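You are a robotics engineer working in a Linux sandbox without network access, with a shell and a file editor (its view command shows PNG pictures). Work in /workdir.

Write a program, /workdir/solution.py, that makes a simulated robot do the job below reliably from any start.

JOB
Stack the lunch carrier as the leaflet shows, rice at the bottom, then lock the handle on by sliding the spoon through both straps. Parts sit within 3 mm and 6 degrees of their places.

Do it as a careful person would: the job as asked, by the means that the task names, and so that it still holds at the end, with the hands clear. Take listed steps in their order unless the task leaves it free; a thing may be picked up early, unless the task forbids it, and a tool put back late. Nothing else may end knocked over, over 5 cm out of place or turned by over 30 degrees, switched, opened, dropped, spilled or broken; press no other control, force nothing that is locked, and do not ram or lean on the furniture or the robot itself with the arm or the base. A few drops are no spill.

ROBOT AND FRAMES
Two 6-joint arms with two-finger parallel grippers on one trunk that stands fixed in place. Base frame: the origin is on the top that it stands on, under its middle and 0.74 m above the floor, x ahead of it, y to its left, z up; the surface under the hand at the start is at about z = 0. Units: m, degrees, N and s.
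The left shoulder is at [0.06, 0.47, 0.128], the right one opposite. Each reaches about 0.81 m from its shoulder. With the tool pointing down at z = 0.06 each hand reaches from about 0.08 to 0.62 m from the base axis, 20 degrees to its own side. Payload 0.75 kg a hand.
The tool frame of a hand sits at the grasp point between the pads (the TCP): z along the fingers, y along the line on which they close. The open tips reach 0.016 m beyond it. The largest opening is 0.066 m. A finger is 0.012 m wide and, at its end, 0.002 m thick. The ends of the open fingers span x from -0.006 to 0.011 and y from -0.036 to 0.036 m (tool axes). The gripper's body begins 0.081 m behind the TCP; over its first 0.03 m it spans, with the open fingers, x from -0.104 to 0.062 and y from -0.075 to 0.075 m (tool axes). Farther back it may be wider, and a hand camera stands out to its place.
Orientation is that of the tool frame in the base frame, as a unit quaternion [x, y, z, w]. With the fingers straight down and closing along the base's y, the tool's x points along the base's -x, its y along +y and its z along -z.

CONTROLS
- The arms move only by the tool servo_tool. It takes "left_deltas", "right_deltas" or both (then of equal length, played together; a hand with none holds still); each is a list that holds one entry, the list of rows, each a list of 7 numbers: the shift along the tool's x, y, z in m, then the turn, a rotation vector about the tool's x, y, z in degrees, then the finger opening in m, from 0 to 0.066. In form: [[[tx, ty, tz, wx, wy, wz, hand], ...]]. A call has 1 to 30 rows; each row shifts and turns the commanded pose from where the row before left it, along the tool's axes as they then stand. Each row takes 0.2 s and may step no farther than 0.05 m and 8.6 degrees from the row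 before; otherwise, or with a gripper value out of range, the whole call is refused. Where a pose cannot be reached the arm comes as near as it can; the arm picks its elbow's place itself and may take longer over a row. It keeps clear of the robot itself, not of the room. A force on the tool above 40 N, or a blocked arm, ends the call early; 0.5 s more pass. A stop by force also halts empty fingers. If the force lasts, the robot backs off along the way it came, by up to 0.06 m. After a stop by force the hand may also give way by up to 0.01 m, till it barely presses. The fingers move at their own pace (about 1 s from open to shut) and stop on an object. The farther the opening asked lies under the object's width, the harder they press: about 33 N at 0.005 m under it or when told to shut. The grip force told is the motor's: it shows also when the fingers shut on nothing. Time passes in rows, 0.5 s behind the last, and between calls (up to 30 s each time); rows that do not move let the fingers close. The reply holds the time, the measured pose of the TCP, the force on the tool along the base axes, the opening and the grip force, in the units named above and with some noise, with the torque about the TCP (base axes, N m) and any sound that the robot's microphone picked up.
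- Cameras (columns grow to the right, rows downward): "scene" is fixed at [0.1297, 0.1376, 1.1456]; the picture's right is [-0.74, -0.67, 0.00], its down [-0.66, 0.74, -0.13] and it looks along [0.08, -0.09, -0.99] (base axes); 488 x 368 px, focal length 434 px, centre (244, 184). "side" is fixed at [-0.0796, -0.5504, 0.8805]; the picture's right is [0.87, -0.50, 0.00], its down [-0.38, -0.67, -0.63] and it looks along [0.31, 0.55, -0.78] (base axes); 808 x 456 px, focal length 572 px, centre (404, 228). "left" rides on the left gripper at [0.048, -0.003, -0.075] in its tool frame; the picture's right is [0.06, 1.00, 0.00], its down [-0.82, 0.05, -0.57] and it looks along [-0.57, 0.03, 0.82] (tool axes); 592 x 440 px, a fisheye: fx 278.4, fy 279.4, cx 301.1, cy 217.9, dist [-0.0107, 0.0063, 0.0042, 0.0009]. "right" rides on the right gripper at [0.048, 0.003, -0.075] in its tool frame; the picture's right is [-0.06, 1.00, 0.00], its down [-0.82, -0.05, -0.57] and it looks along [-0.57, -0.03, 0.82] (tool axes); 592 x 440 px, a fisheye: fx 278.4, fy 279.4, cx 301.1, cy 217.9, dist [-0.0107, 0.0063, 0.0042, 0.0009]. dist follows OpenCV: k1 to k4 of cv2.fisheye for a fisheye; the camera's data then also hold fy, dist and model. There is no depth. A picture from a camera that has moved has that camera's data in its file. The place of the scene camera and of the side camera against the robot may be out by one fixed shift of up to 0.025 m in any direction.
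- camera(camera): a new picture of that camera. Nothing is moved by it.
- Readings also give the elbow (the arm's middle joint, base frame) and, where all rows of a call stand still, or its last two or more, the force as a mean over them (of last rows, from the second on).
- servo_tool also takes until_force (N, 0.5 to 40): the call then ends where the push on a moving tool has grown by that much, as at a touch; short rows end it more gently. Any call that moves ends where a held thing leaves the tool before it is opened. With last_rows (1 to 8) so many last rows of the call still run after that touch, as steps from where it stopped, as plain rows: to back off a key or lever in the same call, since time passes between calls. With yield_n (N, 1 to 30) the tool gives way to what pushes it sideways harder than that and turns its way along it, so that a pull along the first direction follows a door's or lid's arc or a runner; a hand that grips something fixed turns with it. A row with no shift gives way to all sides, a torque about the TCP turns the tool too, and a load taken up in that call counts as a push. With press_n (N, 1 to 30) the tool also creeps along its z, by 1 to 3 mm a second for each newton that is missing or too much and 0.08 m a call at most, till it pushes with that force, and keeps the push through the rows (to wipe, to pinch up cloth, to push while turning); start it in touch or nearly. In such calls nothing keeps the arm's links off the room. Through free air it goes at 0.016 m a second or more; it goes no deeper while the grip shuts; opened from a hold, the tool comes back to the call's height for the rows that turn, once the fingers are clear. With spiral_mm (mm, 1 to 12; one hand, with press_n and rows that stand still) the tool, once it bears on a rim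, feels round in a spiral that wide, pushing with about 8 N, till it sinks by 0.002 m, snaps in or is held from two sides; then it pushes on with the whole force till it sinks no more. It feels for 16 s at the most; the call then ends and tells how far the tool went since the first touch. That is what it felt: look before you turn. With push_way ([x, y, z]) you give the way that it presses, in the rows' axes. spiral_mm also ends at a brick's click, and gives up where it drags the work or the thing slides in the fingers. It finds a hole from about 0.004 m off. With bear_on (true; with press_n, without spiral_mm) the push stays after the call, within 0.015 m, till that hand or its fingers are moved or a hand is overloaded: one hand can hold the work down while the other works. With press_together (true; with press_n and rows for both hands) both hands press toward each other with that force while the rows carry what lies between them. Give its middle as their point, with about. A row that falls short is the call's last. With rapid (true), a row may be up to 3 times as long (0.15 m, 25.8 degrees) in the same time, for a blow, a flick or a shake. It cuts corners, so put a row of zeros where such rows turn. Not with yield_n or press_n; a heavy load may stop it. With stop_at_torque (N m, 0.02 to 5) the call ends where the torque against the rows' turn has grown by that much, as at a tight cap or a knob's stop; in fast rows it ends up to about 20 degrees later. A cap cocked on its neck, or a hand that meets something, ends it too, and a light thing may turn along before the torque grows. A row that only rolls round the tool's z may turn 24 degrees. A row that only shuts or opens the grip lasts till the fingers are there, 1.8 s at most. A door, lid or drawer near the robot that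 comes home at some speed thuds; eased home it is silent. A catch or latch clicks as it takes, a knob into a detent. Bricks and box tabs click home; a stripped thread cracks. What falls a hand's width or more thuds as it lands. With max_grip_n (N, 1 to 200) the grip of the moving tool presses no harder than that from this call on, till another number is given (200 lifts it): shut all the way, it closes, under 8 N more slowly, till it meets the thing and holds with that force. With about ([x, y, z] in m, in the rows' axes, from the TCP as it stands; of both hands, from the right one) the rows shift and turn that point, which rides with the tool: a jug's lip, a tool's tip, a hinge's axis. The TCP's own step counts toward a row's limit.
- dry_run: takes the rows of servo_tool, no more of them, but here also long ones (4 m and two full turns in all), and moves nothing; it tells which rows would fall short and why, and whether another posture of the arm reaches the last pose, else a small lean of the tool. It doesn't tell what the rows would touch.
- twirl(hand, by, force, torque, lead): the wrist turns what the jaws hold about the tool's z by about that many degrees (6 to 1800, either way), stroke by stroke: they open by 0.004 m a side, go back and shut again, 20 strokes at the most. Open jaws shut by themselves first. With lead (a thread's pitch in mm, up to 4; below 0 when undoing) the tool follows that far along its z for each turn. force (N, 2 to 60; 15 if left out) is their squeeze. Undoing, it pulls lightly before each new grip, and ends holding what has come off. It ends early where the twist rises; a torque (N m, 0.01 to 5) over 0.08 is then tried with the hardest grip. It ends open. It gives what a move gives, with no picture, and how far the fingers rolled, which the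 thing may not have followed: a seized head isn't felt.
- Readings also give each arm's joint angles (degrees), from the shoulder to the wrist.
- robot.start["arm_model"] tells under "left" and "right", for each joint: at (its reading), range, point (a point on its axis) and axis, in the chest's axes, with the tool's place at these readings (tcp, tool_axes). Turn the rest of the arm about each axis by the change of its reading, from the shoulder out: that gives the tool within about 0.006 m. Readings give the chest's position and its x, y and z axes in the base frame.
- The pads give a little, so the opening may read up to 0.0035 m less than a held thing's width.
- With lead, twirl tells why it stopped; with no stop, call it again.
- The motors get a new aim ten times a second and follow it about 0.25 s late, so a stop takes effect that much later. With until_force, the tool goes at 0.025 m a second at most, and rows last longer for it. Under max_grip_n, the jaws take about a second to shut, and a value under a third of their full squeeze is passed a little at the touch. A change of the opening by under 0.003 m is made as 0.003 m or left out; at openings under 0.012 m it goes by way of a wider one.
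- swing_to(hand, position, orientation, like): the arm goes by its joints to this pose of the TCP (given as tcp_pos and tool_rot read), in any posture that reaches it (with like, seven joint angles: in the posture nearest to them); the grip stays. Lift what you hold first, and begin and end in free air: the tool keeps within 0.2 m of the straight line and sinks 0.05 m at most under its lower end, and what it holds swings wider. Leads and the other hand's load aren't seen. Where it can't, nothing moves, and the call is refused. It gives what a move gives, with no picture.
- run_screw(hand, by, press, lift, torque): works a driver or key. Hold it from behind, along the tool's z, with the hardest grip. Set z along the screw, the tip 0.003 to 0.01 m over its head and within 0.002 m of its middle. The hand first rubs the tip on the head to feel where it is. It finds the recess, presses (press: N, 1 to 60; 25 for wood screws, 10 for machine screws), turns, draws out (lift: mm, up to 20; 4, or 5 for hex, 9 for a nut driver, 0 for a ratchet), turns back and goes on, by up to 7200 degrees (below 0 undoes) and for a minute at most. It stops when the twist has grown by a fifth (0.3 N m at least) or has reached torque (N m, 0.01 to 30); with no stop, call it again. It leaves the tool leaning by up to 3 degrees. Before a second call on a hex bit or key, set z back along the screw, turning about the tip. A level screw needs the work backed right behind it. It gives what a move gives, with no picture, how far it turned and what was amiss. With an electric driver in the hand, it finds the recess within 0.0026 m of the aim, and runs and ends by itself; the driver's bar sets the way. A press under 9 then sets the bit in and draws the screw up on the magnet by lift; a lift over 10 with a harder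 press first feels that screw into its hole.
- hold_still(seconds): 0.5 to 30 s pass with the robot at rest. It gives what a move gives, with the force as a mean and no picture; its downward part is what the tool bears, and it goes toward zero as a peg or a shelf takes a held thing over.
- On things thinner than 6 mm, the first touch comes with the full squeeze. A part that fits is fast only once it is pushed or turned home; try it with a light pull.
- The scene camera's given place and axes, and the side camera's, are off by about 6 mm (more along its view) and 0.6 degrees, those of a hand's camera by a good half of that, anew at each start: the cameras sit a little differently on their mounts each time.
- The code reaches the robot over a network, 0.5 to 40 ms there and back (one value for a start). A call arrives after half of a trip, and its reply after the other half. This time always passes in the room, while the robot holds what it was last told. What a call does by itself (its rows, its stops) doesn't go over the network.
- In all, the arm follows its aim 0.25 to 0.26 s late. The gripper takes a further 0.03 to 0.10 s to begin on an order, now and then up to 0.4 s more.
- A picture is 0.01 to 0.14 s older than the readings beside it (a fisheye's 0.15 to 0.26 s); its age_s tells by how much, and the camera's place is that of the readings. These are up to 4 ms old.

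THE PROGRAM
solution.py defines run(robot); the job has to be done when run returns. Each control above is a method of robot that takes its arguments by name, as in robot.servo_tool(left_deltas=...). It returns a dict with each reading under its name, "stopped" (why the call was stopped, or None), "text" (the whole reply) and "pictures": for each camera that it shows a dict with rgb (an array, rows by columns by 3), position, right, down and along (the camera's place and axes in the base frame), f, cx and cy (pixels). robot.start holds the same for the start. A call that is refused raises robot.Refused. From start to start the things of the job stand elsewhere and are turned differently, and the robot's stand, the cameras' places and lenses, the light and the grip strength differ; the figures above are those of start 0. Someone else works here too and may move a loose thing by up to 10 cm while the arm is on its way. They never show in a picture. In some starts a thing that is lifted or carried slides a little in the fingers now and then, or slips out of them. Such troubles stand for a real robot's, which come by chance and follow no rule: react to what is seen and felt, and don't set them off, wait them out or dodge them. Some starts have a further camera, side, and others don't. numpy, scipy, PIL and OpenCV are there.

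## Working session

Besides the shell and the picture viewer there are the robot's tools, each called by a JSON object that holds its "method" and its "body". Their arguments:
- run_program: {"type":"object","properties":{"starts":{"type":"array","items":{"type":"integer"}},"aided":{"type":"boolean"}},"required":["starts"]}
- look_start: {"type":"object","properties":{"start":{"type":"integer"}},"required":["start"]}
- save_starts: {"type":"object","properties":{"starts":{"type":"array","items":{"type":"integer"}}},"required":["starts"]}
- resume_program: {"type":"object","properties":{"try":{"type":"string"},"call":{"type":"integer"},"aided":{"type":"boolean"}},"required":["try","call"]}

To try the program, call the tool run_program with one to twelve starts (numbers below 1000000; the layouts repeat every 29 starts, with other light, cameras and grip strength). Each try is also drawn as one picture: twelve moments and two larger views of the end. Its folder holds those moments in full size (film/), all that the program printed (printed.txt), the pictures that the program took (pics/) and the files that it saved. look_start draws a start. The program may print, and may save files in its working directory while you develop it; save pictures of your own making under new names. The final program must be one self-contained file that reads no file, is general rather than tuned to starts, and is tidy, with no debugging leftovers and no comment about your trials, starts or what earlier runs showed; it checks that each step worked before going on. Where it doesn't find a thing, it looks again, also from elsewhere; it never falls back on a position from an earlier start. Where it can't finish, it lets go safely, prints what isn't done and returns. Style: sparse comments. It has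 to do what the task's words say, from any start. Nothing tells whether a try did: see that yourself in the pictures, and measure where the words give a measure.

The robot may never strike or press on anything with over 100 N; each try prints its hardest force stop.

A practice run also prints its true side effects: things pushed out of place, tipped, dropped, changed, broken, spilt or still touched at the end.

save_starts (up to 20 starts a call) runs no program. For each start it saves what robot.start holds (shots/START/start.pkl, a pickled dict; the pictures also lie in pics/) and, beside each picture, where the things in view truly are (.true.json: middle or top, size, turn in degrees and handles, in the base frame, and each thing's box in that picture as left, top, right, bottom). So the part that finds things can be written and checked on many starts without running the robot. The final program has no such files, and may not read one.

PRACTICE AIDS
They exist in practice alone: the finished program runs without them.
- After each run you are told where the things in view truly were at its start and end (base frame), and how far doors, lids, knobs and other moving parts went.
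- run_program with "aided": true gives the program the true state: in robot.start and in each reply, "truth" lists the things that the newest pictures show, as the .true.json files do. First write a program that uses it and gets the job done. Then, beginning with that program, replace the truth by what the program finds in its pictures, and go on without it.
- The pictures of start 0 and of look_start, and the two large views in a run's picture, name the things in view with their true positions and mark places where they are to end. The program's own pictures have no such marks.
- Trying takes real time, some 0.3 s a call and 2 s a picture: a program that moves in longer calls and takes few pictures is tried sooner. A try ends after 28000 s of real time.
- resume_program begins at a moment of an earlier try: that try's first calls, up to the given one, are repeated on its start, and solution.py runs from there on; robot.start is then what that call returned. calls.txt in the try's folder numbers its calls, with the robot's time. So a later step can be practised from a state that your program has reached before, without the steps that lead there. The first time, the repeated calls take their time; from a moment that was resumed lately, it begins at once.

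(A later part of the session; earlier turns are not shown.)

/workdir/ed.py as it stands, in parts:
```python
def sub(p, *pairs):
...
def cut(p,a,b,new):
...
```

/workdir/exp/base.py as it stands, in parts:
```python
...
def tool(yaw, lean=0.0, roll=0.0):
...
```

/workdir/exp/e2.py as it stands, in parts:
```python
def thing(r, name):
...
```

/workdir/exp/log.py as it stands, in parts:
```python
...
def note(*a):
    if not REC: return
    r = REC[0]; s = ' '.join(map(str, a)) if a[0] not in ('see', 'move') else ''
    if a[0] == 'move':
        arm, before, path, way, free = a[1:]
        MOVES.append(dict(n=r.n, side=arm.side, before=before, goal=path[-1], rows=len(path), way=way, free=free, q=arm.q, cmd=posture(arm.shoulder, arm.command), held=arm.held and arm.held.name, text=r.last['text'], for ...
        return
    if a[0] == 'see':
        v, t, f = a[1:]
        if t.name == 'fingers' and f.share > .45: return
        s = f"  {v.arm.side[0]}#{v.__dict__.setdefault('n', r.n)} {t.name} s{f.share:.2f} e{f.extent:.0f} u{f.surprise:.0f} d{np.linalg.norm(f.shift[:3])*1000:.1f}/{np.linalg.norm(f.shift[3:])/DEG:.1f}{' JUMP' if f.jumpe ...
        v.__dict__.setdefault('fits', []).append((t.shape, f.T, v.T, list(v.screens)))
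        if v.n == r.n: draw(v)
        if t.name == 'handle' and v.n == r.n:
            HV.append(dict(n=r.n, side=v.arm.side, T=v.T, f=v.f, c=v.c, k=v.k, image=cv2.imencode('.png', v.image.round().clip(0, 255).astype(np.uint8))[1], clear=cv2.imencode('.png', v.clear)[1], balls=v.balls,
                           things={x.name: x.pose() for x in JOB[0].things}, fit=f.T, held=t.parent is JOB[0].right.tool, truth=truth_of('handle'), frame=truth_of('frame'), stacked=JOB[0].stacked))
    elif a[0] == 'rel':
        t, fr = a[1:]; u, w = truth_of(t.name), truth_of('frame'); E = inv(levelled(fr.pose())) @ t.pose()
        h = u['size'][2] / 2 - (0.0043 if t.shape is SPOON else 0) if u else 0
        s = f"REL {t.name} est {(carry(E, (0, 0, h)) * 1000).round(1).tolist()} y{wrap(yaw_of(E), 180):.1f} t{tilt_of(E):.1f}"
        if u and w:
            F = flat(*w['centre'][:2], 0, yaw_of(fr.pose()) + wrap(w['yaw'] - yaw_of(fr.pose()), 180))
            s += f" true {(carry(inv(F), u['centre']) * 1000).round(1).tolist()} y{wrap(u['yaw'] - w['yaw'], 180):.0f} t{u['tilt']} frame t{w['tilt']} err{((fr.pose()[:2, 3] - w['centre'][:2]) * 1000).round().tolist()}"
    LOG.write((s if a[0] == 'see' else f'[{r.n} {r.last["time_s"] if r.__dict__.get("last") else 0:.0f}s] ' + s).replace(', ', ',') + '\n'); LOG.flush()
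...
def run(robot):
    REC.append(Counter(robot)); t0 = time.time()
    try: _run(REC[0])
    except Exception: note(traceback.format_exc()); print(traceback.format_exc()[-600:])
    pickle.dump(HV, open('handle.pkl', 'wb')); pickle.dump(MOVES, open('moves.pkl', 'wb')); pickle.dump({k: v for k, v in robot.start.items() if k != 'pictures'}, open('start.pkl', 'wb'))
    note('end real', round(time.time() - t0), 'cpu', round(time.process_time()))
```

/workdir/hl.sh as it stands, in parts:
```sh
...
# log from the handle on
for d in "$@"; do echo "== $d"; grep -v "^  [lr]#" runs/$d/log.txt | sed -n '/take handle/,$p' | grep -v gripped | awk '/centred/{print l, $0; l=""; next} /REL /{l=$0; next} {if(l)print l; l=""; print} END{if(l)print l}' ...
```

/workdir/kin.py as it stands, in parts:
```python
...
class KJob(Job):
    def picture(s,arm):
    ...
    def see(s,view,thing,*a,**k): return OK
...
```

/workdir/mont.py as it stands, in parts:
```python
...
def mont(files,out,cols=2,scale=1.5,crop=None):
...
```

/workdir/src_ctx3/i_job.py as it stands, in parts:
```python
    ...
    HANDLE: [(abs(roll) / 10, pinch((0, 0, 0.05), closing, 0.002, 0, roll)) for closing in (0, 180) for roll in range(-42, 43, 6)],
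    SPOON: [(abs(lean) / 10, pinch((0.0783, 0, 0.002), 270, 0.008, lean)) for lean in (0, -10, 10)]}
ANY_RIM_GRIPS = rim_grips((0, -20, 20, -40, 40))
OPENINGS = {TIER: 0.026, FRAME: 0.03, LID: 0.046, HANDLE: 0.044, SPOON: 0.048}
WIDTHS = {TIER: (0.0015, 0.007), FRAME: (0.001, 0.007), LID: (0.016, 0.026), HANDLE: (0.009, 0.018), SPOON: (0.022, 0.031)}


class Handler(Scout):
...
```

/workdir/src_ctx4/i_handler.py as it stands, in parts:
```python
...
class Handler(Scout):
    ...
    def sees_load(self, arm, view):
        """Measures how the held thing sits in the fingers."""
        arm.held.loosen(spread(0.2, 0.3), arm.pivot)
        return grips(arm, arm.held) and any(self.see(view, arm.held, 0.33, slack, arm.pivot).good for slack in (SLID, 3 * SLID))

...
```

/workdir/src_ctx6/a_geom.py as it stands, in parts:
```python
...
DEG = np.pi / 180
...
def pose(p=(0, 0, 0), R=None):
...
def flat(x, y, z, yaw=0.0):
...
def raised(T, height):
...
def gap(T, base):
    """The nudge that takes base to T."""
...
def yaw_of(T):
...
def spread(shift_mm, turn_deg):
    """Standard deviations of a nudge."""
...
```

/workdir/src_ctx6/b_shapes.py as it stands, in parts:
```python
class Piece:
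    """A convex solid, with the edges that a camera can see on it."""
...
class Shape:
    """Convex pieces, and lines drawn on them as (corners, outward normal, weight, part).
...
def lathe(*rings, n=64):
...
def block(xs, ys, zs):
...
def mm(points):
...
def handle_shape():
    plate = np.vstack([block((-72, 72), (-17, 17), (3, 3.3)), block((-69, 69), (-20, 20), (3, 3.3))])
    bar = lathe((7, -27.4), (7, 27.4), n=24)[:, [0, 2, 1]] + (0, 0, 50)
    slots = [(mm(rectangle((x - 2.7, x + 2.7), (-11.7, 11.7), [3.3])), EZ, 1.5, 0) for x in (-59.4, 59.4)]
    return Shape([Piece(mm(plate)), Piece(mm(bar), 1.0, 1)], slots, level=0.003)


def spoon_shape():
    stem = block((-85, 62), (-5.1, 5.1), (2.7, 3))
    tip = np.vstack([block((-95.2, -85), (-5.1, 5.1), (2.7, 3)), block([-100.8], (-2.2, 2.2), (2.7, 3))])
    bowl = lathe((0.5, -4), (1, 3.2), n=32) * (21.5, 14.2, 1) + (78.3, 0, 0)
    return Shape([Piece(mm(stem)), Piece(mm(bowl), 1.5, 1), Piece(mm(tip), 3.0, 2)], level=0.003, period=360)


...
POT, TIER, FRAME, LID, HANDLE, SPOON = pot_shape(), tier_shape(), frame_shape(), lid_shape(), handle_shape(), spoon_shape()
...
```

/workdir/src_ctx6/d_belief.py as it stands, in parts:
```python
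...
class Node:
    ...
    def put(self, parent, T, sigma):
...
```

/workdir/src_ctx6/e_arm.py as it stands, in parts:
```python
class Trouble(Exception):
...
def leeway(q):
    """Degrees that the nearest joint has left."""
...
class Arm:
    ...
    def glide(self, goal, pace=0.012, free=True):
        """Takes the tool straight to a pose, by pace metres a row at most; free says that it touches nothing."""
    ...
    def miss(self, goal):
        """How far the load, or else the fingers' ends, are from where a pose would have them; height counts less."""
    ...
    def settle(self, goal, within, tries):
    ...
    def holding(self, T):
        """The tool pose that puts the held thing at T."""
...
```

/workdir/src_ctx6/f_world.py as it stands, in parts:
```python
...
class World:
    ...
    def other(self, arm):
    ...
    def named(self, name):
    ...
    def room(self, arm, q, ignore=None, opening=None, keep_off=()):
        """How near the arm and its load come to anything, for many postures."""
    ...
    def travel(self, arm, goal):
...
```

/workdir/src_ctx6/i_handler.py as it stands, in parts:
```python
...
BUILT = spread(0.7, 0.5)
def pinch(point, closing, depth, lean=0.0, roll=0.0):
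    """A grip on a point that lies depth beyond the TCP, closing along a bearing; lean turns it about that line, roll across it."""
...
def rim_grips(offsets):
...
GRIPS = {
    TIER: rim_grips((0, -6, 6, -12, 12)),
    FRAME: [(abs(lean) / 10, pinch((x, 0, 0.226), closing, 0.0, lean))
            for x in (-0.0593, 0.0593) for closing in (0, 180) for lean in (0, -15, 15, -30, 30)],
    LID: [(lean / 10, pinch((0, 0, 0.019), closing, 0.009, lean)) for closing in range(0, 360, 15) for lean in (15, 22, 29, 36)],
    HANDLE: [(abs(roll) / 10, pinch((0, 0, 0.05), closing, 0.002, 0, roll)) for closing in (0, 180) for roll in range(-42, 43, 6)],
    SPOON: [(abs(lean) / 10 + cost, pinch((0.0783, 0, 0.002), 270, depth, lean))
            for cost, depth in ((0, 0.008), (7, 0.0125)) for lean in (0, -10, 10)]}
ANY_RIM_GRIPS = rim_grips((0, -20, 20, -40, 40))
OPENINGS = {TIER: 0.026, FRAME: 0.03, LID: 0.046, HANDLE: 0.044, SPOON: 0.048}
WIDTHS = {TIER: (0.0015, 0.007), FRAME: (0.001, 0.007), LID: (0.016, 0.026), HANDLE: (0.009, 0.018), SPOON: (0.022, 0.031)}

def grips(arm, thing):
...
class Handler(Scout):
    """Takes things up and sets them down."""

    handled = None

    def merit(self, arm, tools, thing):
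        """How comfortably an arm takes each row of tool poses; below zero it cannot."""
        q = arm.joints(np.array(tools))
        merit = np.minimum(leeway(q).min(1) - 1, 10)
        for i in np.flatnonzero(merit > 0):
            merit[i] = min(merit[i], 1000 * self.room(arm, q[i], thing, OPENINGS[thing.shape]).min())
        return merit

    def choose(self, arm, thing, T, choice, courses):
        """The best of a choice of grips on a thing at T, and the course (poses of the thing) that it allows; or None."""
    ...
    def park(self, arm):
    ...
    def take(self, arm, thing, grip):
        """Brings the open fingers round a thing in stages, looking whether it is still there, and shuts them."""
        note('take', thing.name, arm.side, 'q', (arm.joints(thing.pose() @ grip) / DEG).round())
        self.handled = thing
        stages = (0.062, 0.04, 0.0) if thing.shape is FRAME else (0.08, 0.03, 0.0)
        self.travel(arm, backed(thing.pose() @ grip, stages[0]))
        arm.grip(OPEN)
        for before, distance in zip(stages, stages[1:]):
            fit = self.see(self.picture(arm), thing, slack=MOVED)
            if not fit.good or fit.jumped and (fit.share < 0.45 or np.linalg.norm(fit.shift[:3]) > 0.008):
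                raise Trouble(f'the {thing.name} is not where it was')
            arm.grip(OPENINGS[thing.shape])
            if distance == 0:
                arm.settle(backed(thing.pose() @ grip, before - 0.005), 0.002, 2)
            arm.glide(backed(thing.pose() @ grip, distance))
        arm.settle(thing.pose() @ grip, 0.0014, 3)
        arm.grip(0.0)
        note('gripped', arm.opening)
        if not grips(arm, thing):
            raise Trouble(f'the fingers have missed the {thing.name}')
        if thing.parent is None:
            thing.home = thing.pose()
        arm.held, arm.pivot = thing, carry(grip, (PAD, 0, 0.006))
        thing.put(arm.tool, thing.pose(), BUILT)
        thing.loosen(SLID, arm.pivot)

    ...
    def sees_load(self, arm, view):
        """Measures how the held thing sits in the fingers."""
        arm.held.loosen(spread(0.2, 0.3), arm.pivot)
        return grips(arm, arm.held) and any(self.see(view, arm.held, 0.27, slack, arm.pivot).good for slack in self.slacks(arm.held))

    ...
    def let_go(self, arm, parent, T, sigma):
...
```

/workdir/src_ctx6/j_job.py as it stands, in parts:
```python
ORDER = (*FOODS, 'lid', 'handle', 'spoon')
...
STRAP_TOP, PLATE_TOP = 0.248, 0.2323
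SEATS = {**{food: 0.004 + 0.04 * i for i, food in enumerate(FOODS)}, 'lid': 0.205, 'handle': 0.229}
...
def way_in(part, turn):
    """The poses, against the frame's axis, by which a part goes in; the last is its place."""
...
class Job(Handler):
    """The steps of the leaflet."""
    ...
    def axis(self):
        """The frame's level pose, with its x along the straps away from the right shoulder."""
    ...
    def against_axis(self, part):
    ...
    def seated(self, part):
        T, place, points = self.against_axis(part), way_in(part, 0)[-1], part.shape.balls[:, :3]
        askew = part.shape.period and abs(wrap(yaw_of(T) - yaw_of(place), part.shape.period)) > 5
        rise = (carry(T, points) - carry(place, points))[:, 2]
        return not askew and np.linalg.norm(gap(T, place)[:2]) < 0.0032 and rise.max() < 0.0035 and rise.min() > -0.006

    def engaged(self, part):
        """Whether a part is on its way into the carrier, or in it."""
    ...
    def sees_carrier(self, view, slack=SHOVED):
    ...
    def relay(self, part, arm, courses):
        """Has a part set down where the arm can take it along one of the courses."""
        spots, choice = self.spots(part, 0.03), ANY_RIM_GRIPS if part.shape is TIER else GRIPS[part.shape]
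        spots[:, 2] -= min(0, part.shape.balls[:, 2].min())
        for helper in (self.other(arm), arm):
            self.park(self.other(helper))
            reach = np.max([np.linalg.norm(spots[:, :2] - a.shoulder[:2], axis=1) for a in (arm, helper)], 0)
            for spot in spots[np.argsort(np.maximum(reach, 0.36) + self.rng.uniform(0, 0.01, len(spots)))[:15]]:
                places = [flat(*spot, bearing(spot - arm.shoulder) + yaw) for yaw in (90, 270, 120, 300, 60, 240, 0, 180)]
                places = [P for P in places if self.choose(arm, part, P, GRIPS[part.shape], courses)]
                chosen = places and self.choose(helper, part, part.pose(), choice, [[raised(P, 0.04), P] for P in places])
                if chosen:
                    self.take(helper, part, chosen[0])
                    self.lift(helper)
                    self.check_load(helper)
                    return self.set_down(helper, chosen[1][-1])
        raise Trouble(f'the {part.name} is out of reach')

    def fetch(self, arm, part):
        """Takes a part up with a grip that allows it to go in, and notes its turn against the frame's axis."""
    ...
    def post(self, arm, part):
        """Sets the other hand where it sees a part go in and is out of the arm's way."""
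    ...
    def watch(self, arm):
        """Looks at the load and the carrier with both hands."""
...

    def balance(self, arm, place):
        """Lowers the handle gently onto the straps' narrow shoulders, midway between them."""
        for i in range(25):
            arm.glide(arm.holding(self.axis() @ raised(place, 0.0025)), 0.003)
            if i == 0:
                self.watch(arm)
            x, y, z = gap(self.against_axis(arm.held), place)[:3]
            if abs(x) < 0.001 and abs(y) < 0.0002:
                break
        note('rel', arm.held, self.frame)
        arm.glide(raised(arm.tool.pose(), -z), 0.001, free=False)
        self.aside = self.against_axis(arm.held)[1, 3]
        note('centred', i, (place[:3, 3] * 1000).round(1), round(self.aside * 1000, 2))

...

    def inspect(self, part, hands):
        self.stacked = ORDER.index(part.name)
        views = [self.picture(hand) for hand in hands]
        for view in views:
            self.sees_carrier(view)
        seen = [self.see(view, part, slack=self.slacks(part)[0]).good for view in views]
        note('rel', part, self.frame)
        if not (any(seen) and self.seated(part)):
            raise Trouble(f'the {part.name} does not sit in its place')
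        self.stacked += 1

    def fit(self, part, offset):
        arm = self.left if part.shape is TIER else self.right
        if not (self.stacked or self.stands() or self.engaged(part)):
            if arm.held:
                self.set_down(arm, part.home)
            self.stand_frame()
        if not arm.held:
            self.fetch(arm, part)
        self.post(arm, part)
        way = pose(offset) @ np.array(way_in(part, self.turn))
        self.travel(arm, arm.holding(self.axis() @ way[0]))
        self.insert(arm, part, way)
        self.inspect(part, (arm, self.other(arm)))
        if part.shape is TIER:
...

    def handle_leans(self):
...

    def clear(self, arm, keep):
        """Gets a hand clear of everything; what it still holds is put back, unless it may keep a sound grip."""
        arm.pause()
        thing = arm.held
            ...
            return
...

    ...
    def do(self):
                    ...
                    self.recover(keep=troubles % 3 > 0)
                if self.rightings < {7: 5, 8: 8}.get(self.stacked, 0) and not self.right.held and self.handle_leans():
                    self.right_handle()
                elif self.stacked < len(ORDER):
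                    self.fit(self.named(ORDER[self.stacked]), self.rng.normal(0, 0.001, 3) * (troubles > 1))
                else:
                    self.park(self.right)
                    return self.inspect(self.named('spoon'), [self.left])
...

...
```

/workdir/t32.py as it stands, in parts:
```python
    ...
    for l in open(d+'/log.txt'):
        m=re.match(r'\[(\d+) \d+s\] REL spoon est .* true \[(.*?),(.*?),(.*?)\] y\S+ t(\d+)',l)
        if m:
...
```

```bash
cd /workdir && grep "REL spoon" runs/018_start26/log.txt | sed 's/ frame t0//; s/ err.*//' | sed -n '8,32p'; for d in 017_start13 017_start15 017_start17 017_start18 017_start19 017_start20 018_start21 018_start22 018_start23 018_start24 018_start25; do echo $d; grep "REL spoon" runs/$d/log.txt | sed 's/ frame t0//; s/ err.*//; s/REL spoon//' | tail -4 | head -3; done
```

```text
[546 938s] REL spoon est [-168.0,0.8,242.2] y-0.0 t1.2 true [-167.7,1.3,240.0] y0 t1
[549 940s] REL spoon est [-165.9,0.8,238.4] y0.1 t1.4 true [-165.5,1.1,237.0] y0 t1
[552 942s] REL spoon est [-166.1,0.5,237.9] y-0.0 t1.0 true [-165.1,0.2,237.0] y0 t1
[555 945s] REL spoon est [-166.7,0.4,233.8] y-0.0 t1.4 true [-166.4,0.7,232.0] y0 t1
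[558 949s] REL spoon est [-153.2,0.2,234.0] y-0.3 t0.4 true [-152.1,0.0,232.0] y0 t1
[561 955s] REL spoon est [-100.8,-0.5,233.8] y0.0 t0.7 true [-100.1,-0.5,231.0] y0 t1
[564 960s] REL spoon est [-50.6,1.2,233.2] y0.0 t0.5 true [-48.8,0.8,231.0] y0 t1
[567 963s] REL spoon est [-49.4,0.7,233.9] y0.0 t0.5 true [-47.5,0.2,232.0] y0 t1
[570 966s] REL spoon est [-35.2,1.2,233.5] y0.1 t0.5 true [-33.6,0.4,232.0] y0 t0
[573 968s] REL spoon est [-32.9,0.0,233.5] y0.0 t0.5 true [-31.0,-0.7,232.0] y0 t0
[576 972s] REL spoon est [-22.4,-0.6,233.2] y0.1 t0.2 true [-21.2,-1.0,231.0] y0 t1
[579 974s] REL spoon est [-21.3,0.4,233.1] y0.0 t0.3 true [-19.3,-0.3,231.0] y0 t1
[583 978s] REL spoon est [-19.4,-0.2,231.6] y-0.5 t0.9 true [-19.3,-0.3,230.0] y0 t3
[666 1102s] REL spoon est [-202.9,8.0,240.7] y3.8 t2.7 true [-247.4,9.0,161.0] y9 t61
017_start13
[606 918s]  est [-22.3,-0.7,233.2] y0.0 t0.1 true [-21.1,-1.4,232.0] y0 t0
[609 919s]  est [-23.0,-1.0,232.6] y-0.2 t0.1 true [-22.1,-1.8,231.0] y0 t0
[613 923s]  est [-22.5,-0.4,231.6] y-0.0 t0.1 true [-22.1,-1.8,230.0] y0 t3
017_start15
[477 797s]  est [-22.4,0.5,232.4] y-0.1 t0.4 true [-22.3,1.0,232.0] y0 t0
[480 799s]  est [-21.6,0.5,232.2] y-0.2 t0.2 true [-21.4,1.4,232.0] y0 t0
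[484 803s]  est [-21.9,-0.3,231.9] y0.2 t0.1 true [-21.0,0.5,231.0] y0 t0
017_start17
[423 706s]  est [22.2,-0.3,232.5] y-0.3 t0.1 true [21.2,1.0,231.0] y0 t0
[426 707s]  est [22.4,-0.4,232.7] y-0.0 t0.0 true [21.5,0.1,231.0] y0 t0
[430 711s]  est [22.2,-0.4,230.3] y0.2 t0.1 true [21.5,0.1,230.0] y0 t3
017_start18
[482 793s]  est [-22.8,-0.1,232.4] y-0.2 t0.1 true [-23.8,-0.3,233.0] y0 t1
[485 795s]  est [-22.3,1.0,232.5] y0.2 t0.1 true [-22.8,0.1,233.0] y1 t1
[489 799s]  est [-23.5,0.7,231.1] y-0.1 t0.4 true [-22.8,0.1,231.0] y1 t0
017_start19
[429 722s]  est [-22.5,-0.2,232.3] y0.1 t0.1 true [-22.4,-1.2,232.0] y0 t3
[433 726s]  est [-22.2,-0.5,231.3] y0.1 t0.8 true [-22.4,-1.2,230.0] y0 t3
[437 730s]  est [-22.1,-0.3,231.3] y0.1 t0.9 true [-22.4,-1.2,230.0] y0 t3
017_start20
[429 717s]  est [-22.2,-0.5,232.9] y-0.2 t0.2 true [-20.8,-1.9,232.0] y0 t0
[432 719s]  est [-23.0,1.5,231.8] y0.3 t0.4 true [-21.5,-0.1,231.0] y0 t1
[436 723s]  est [-22.4,0.6,230.8] y0.4 t0.9 true [-21.5,-0.1,230.0] y0 t3
018_start21
[486 826s]  est [23.7,-0.6,231.4] y0.0 t0.2 true [22.8,-0.9,231.0] y0 t0
[489 829s]  est [21.6,0.3,231.6] y0.0 t0.1 true [20.2,0.3,231.0] y0 t1
[493 833s]  est [21.7,0.5,231.3] y0.1 t0.3 true [20.2,0.3,231.0] y0 t0
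018_start22
[447 738s]  est [-22.5,-0.2,233.8] y0.2 t0.1 true [-23.3,0.6,233.0] y1 t0
[450 741s]  est [-21.9,-0.4,232.8] y-0.1 t0.0 true [-22.3,1.0,232.0] y0 t0
[454 745s]  est [-21.8,-0.4,231.1] y0.3 t0.8 true [-22.3,1.0,231.0] y0 t3
018_start23
[428 764s]  est [-22.7,0.7,231.8] y-0.0 t0.2 true [-21.9,0.1,232.0] y1 t1
[431 766s]  est [-22.8,1.0,231.8] y-0.0 t0.2 true [-22.3,1.0,231.0] y1 t0
[435 770s]  est [-22.8,0.6,230.5] y-0.1 t0.5 true [-21.9,0.1,230.0] y1 t3
018_start24
[455 748s]  est [-23.3,0.5,233.1] y0.1 t0.4 true [-22.5,-0.8,231.0] y0 t1
[458 750s]  est [-23.3,0.4,233.2] y0.1 t0.5 true [-22.5,-0.8,231.0] y0 t1
[462 754s]  est [-23.2,0.6,233.3] y0.3 t0.2 true [-22.5,-0.8,231.0] y0 t4
018_start25
[551 909s]  est [23.1,0.3,231.8] y-0.3 t0.2 true [22.8,0.3,232.0] y0 t1
[554 912s]  est [22.6,0.2,231.5] y-0.3 t0.2 true [21.5,0.8,232.0] y0 t1
[558 916s]  est [22.1,-0.0,231.7] y-0.0 t0.1 true [21.9,-0.1,231.0] y0 t0
```

```bash
cd /workdir; ls runs/018_start24 | grep -v fit_; ls runs/018_start24/film
```

```text
calls.txt
film
film.png
handle.pkl
log.txt
moves.pkl
pics
printed.txt
solution.py
start.pkl
00_0s.png
01_25s.png
02_79s.png
03_124s.png
04_163s.png
05_214s.png
06_267s.png
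07_331s.png
08_416s.png
09_579s.png
10_715s.png
11_851s.png
```

```bash
cd /workdir && grep -n "gripped\|take spoon" runs/018_start26/log.txt | tail -12; ls runs/018_start26/pics | tail -20; ls runs/018_start26 | grep fit_ | tail -20; cat mont.py; cat dev.py | head -60
```

```text
783:[644 1062s] take spoon right q [67. 15. 67. -1. 89. -1.]
786:[652 1076s] gripped 0.0281
842:[733 1248s] gripped 0.0111
874:[786 1310s] gripped 0.0118
900:[811 1344s] take spoon right q [ 22.  30.  86.   3.  64. -85.]
903:[822 1361s] gripped 0.0
939:[892 1565s] take spoon right q [ 22.  30.  86.   3.  64. -85.]
942:[902 1581s] gripped 0.0
950:[916 1613s] take spoon right q [ 23.  30.  86.   2.  64. -84.]
953:[924 1625s] gripped 0.0
968:[953 1702s] take spoon right q [ 23.  29.  87.   1.  64. -84.]
971:[961 1714s] gripped 0.0
966_left.json
966_left.png
969_right.json
969_right.png
971_right.json
971_right.png
973_right.json
973_right.png
976_right.json
976_right.png
979_right.json
979_right.png
988_left.json
988_left.png
991_right.json
991_right.png
993_right.json
993_right.png
995_right.json
995_right.png
fit_856.jpg
fit_862.jpg
fit_870.jpg
fit_877.jpg
fit_884.jpg
fit_891.jpg
fit_894.jpg
fit_897.jpg
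fit_908.jpg
fit_915.jpg
fit_918.jpg
fit_921.jpg
fit_930.jpg
fit_937.jpg
fit_945.jpg
fit_952.jpg
fit_955.jpg
fit_958.jpg
fit_967.jpg
fit_974.jpg
import sys,cv2,numpy as np
def mont(files,out,cols=2,scale=1.5,crop=None):
    ims=[]
    for f in files:
        im=cv2.imread(f) if isinstance(f,str) else f
        if crop: im=im[crop[1]:crop[3],crop[0]:crop[2]]
        im=cv2.resize(im,None,fx=scale,fy=scale,interpolation=cv2.INTER_CUBIC if scale>1 else cv2.INTER_AREA)
        if isinstance(f,str): cv2.putText(im,f.split('/')[-1][:-4],(4,16),0,0.5,(0,255,255),1)
        ims.append(im)
    h=max(i.shape[0] for i in ims);w=max(i.shape[1] for i in ims)
    ims=[cv2.copyMakeBorder(i,0,h-i.shape[0],0,w-i.shape[1],0) for i in ims]
    while len(ims)%cols: ims.append(np.zeros_like(ims[0]))
    cv2.imwrite(out,np.vstack([np.hstack(ims[i:i+cols]) for i in range(0,len(ims),cols)]))
if __name__=='__main__':
    import glob
    d=sys.argv[1];cols=int(sys.argv[2]);sc=float(sys.argv[3])
    mont([glob.glob(f'{d}/pics/{int(n):03d}_*.png')[0] for n in sys.argv[4:]],'v/m.png',cols,sc)
import glob, pickle, json, time, sys
import numpy as np
np.set_printoptions(precision=4, suppress=True, linewidth=200)
for _f in sorted(glob.glob('/workdir/src/*.py')): exec(compile(open(_f).read(), _f, 'exec'))
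from mont import mont
def overlay(view, items, k=2, box=None, colour=(0, 255, 255), step=3.0):
    im = cv2.resize(np.ascontiguousarray(view.image[..., ::-1].clip(0,255).astype(np.uint8)), None, fx=k, fy=k, interpolation=cv2.INTER_CUBIC)
    for it in items:
        shape, T = it[:2]; col = it[2] if len(it) > 2 else colour
        P = view.outline(shape, T, step)[:, :3]
        for u, v in (view.pixels(carry(T, P)) + .5) * k - .5:
            cv2.circle(im, (int(u * 16), int(v * 16)), 12 if k < 4 else 20, col, -1, cv2.LINE_AA, 4)
    if box is not None:
        x0, y0, x1, y1 = (np.array(box).clip(0) * k).astype(int); im = im[y0:y1, x0:x1]
    return im
def crop_of(view, shape, T, m=12):
    uv = view.pixels(carry(T, view.outline(shape, T)[:, :3])); return np.r_[uv.min(0) - m, uv.max(0) + m]
SPOON_Z = 0.0043
def true_pose(t):
    n = t['name']; x, y, z = t['centre']
    z0 = z - t['size'][2] / 2
    if 'board' in n: z0 = 0
    if 'spoon' in n: z0 += SPOON_Z
    return flat(x, y, z0, t['yaw'])
def shape_of(n):
    return TIER if 'tier' in n else FRAME if 'frame' in n else LID if 'lid' in n else HANDLE if 'handle' in n else SPOON if 'spoon' in n else BOARD if 'board' in n else None
def things(truth): return {t['name']: t for t in truth}
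def load(run):
    return pickle.load(open(glob.glob(f'/workdir/runs/{run:03d}_*')[0] + '/log.pkl', 'rb'))
def dark_mask(view):
    g = cv2.GaussianBlur(view.rgb.astype(np.float32), (0, 0), 1.5)
    m = ((g.max(2) < 70) & (g.max(2) - g.min(2) < 16)).astype(np.uint8); m[:140] = 0
    m = cv2.morphologyEx(m, cv2.MORPH_OPEN, np.ones((7, 7)))
    view.clear[cv2.dilate(m, np.ones((7, 7))) > 0] = 0
def loadd(d): return pickle.load(open(f'/workdir/runs/{d}/log.pkl', 'rb'))

def unpack(r):
    r = dict(r)
    if r.get('pictures'): r['pictures'] = {c: dict(p, rgb=cv2.imdecode(p['rgb'], 1)) for c, p in r['pictures'].items()}
    return r
class Replay:
    Refused = RuntimeError
    def __init__(s, d):
        R = pickle.load(open(f'/workdir/runs/{d}/rec.pkl', 'rb')); s.start, s.calls, s.n = R['start'], R['calls'], 0
        s.truth = {}; s.note(s.start)
    def note(s, r):
        for t in r.get('truth', []): s.truth[t['name'] + ('' if 'board' not in t['name'] else ' L' if t['centre'][1] > 0 else ' R')] = t
    def __getattr__(s, name):
        def call(**kw):
            if name != 'camera' and s.calls[s.n][0] == 'camera': return s.last
            while s.calls[s.n][0] != name: s.n += 1
            r = unpack(s.calls[s.n][2]); s.n += 1; s.note(r)
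            if name != 'camera': s.last = r
            return r
        return call
from scipy.spatial import cKDTree
from scipy.optimize import least_squares
import inspect
def fitshape(fn, names, data, rounds=4, sigma=spread(5, 3), fixed={}, prior=2.0):
    """data: list of [view, T, args]"""
```

```bash
cd /workdir && python -c "
from mont import mont
d='runs/018_start26/'
mont([d+'fit_894.jpg',d+'fit_897.jpg'],'v/m.png',2,0.6)"; sed -n '936,943p' runs/018_start26/log.txt
```

```text
  r#891 spoon s0.81 e186 u1 d1.0/2.3
  r#891 spoon s0.72 e173 u3 d2.3/0.7
  r#891 spoon s0.77 e171 u2 d1.8/0.7
[892 1565s] take spoon right q [ 22.  30.  86.   3.  64. -85.]
  r#894 spoon s0.73 e160 u11 d3.8/1.4
  r#897 spoon s0.70 e182 u5 d1.3/0.5
[902 1581s] gripped 0.0
[902 1581s] TROUBLE the fingers have missed the spoon
```

View /workdir/v/m.png

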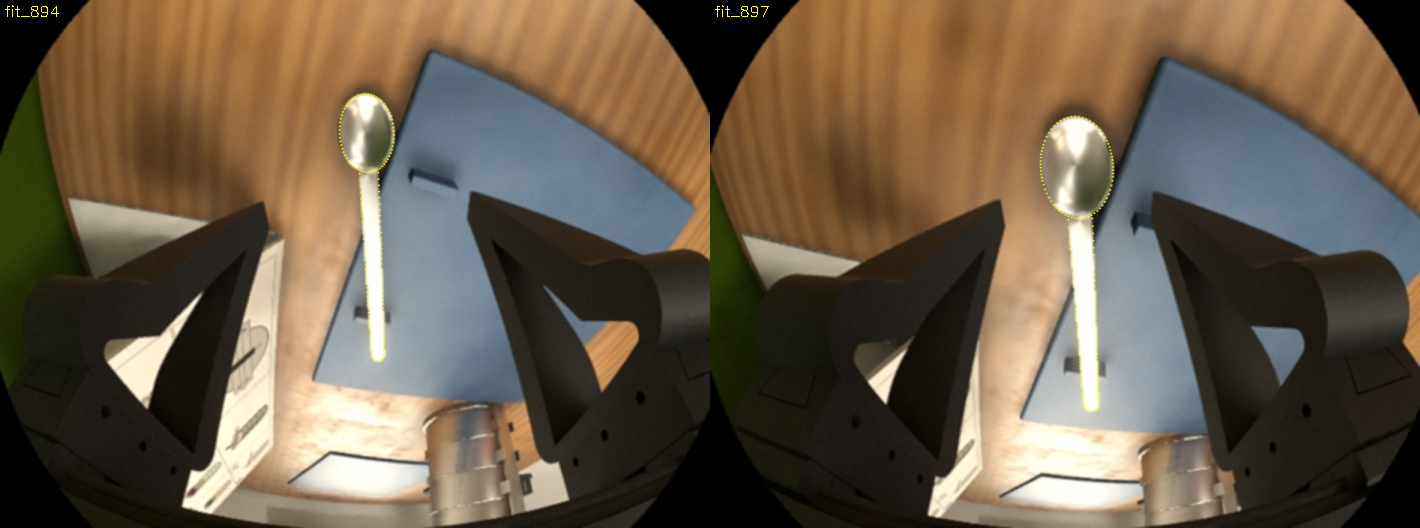

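```bash
cd /workdir && cat > /tmp/e1.py <<'EOF'
import sys; sys.path.insert(0,'/workdir')
from ed import *
sub('src/b_shapes.py',
("""    plate = np.vstack([block((-72, 72), (-17, 17), (3, 3.3)), block((-69, 69), (-20, 20), (3, 3.3))])
    bar = lathe((7, -27.4), (7, 27.4), n=24)[:, [0, 2, 1]] + (0, 0, 50)
""","""    plate = np.vstack([block((-72, 72), (-17, 17), (0.2, 3.3)), block((-69, 69), (-20, 20), (0.2, 3.3))])
    rings = [(4.7 + 2.5 * np.cos(a * DEG), end * (25.5 + 2.5 * np.sin(a * DEG))) for a in (0, 30, 60, 90) for end in (-1, 1)]
    bar = lathe(*rings, n=24)[:, [0, 2, 1]] + (0, 0, 50.2)
"""),
("""    return Shape([Piece(mm(stem)), Piece(mm(bowl), 1.5, 1), Piece(mm(tip), 3.0, 2)], level=0.003, period=360)""",
"""    underside = block((-95, 60), (-4.8, 4.8), (0, 2.6))
    return Shape([Piece(mm(stem)), Piece(mm(bowl), 1.5, 1), Piece(mm(tip), 3.0, 2), Piece(mm(underside), 0.0)], level=0.003, period=360)"""))

sub('src/i_handler.py',
("""    SPOON: [(abs(lean) / 10 + cost, pinch((0.0783, 0, 0.002), 270, depth, lean))
            for cost, depth in ((0, 0.008), (7, 0.0125)) for lean in (0, -10, 10)]}
ANY_RIM_GRIPS = rim_grips((0, -20, 20, -40, 40))
""","""    SPOON: [(abs(lean) / 10, pinch((0.0783, 0, 0.002), 270, 0.008, lean)) for lean in (0, -10, 10)]}
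RELAY_GRIPS = {
    **GRIPS,
    TIER: rim_grips((0, -20, 20, -40, 40)),
    SPOON: [(0, pinch((x, 0, 0.0015), closing, 0.01)) for x in (0.015, 0.025, 0.035) for closing in (90, 270)]}
"""),
("SPOON: (0.022, 0.031)}","SPOON: (0.007, 0.031)}"),
("""        merit = np.minimum(leeway(q).min(1) - 1, 10)
        for i in np.flatnonzero(merit > 0):
            merit[i] = min(merit[i], 1000 * self.room(arm, q[i], thing, OPENINGS[thing.shape]).min())
""","""        merit = np.minimum(leeway(q).min(1) - 1, 10)
        may_graze = 0.006 if thing.shape is SPOON else 0
        for i in np.flatnonzero(merit > 0):
            merit[i] = min(merit[i], 1000 * (self.room(arm, q[i], thing, OPENINGS[thing.shape]).min() + may_graze))
"""),
("    handled = None\n","    handled, misses = None, 0\n"),
("""        if not grips(arm, thing):
            raise Trouble(f'the fingers have missed""","""        self.misses = 0 if grips(arm, thing) else self.misses + 1
        if self.misses:
            raise Trouble(f'the fingers have missed"""),
("arm.held, 0.27, slack","arm.held, 0.33, slack"))

sub('src/j_job.py',
("""        return not askew and np.linalg.norm(gap(T, place)[:2]) < 0.0032 and rise""",
"""        within = 0.0022 if part.shape is SPOON else 0.0032
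        return not askew and np.linalg.norm(gap(T, place)[:2]) < within and rise"""),
("ANY_RIM_GRIPS if part.shape is TIER else GRIPS[part.shape]","RELAY_GRIPS[part.shape]"),
("""            if chosen:
                self.turn = yaw_of""","""            if chosen and not (part.shape is SPOON and self.misses % 2 and not self.engaged(part)):
                self.turn = yaw_of"""))
cut('src/j_job.py','    def balance(','    def inspect(','''    def centre(self, arm, P, within_mm):
        """Edges the held part to a pose till it is near enough along the straps' line, across it and in height."""
        for i in range(16):
            if (np.abs(gap(self.against_axis(arm.held), P)[:3]) < mm(within_mm)).all():
                break
            arm.glide(arm.holding(self.axis() @ P), 0.003)
            if i % 5 == 0:
                self.watch(arm)
        note('rel', arm.held, self.frame)
        note('centred', i, (P[:3, 3] * 1000).round(1), (gap(self.against_axis(arm.held), P)[:3] * 1000).round(1))

    def insert(self, arm, part, stages, place):
        """Takes the held part to its place, looking at it and setting it right at each stage, and lets go."""
        def goal(P):
            return arm.holding(self.axis() @ P)

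        for i, stage in enumerate(stages):
            arm.glide(goal(stage), np.clip(arm.miss(goal(stage)) / 12, 0.003, 0.008))
            self.watch(arm)
            if i and arm.miss(goal(stage)) > 0.005:
                raise Trouble(f'the {part.name} is caught on its way in')
            for _ in range(3):
                if arm.miss(goal(stage)) < 0.0015:
                    break
                arm.settle(goal(stage), 0.0011, 6)
                self.watch(arm)
            if part.shape is HANDLE and i == 1:
                self.centre(arm, stage, (0.5, 1.5, 2.5))
        if part.shape is HANDLE:
            self.centre(arm, raised(place, 0.0007), (1, 0.2, 1.2))
            self.aside = self.against_axis(part)[1, 3]
        elif part.shape is SPOON:
            self.centre(arm, place, (0.6, 1.2, 1.5))
        else:
            arm.glide(goal(raised(place, -0.0035)), 0.003, free=False)
            self.watch(arm)
        if not self.seated(part):
            raise Trouble(f'the {part.name} does not go home')
        self.let_go(arm, self.frame, self.axis() @ place, 2 * BUILT)

    def adjust(self, part, stage, place):
        """Takes hold of a part that is nearly in its place and sets it right."""
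        self.park(self.left)
        chosen = self.choose(self.right, part, part.pose(), GRIPS[part.shape], [[self.axis() @ place]])
        if not chosen:
            raise Trouble(f'the {part.name} is out of reach')
        self.turn = yaw_of(place)
        self.take(self.right, part, chosen[0])
        self.post(self.right, part)
        self.insert(self.right, part, [stage], place)

''')
cut('src/j_job.py','''        if not arm.held:
            self.fetch(arm, part)''','    def clear(','''        if part.shape is SPOON and not arm.held and self.engaged(part) and self.against_axis(part)[0, 3] > -0.036:
            self.adjust(part, *way_in(part, 0)[-2:])
        else:
            if not arm.held:
                self.fetch(arm, part)
            self.post(arm, part)
            *stages, place = way_in(part, self.turn)
            stages = pose(offset) @ np.array(stages)
            self.travel(arm, arm.holding(self.axis() @ stages[0]))
            self.insert(arm, part, stages, place)
        self.inspect(part, (arm, self.other(arm)))
        if part.shape is TIER:
            arm.glide(raised(arm.tool.pose(), STRAP_TOP - 0.03 - SEATS[part.name]), 0.02)

    def right_handle(self):
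        """Sets the handle level if it leans off the straps' narrow shoulders; tells whether it did lean."""
        handle, views = self.named('handle'), [self.picture(hand) for hand in self.arms]
        for view in views:
            self.sees_carrier(view)
        place = flat(0, 0, SEATS['handle'], 180 * round(yaw_of(self.against_axis(handle)) / 180))
        handle.put(self.frame, self.axis() @ place, spread(1, 3))
        for view in views:
            self.see(view, handle)
        note('rel', handle, self.frame)
        lean = self.against_axis(handle)[1, 2]
        if abs(lean) < 1.6 * DEG:
            return False
        self.rightings += 1
        place[1, 3] = np.clip(self.aside - 0.0005 * np.sign(lean), -0.001, 0.001)
        self.adjust(handle, raised(place, 0.0015), place)
        return True

''')
sub('src/j_job.py',("""                if self.rightings < {7: 5, 8: 8}.get(self.stacked, 0) and not self.right.held and self.handle_leans():
                    self.right_handle()
                elif self.stacked < len(ORDER):
                    self.fit(self.named(ORDER[self.stacked]), self.rng.normal(0, 0.001, 3) * (troubles > 1))
                else:
""","""                if self.stacked < len(ORDER):
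                    self.fit(self.named(ORDER[self.stacked]), self.rng.normal(0, 0.001, 3) * (troubles > 1))
                elif self.rightings == 6 or not self.right_handle():
"""))
sub('exp/log.py',("pickle.dump(HV, open('handle.pkl', 'wb')); ",""),("if t.name == 'handle' and v.n == r.n:","if False:"))
EOF
python /tmp/e1.py && export OMP_NUM_THREADS=1 OPENBLAS_NUM_THREADS=1 && python build.py rec log && (python kin.py 0 26 & python kin.py 27 28; wait)
```

```text
1791 lines
0 ok 8s rows487s pics130 [0.28 0.04] fram:l rice:l samb:l koot:l bean:l beet:l lid:r hand:r centred 0 [  0.   0. 252.] [ 0. -0.  0.] centred 1 [  0.    0.  229.7] [ 0.1 -0.  -0.3] spoo:r centred 0 [-22.8   0.  232.3] [0.2 0.  0.1]
27 ok 9s rows520s pics135 [0.28 0.04] fram:l rice:l samb:r samb:l koot:l bean:l beet:l lid:r hand:r centred 0 [  0.   0. 252.] [ 0. -0.  0.] centred 1 [  0.    0.  229.7] [ 0.1 -0.  -0.3] spoo:r centred 0 [-22.8   0.  232.3] [0.2 0.1 0.1]
26 ok 10s rows510s pics135 [0.28 0.05] fram:l rice:l samb:r samb:l koot:l bean:l beet:l lid:r hand:r centred 0 [  0.   0. 252.] [0. 0. 0.] centred 1 [  0.    0.  229.7] [ 0.1  0.  -0.4] spoo:r centred 0 [-22.8   0.  232.3] [-0.  0.  0.]
28 ok 9s rows536s pics135 [0.28 0.04] fram:l rice:l samb:r samb:l koot:l bean:l beet:l lid:r hand:r centred 0 [  0.   0. 252.] [ 0. -0.  0.] centred 1 [  0.    0.  229.7] [ 0.1 -0.  -0.3] spoo:r centred 0 [-22.8   0.  232.3] [0.2 0.1 0.1]
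```

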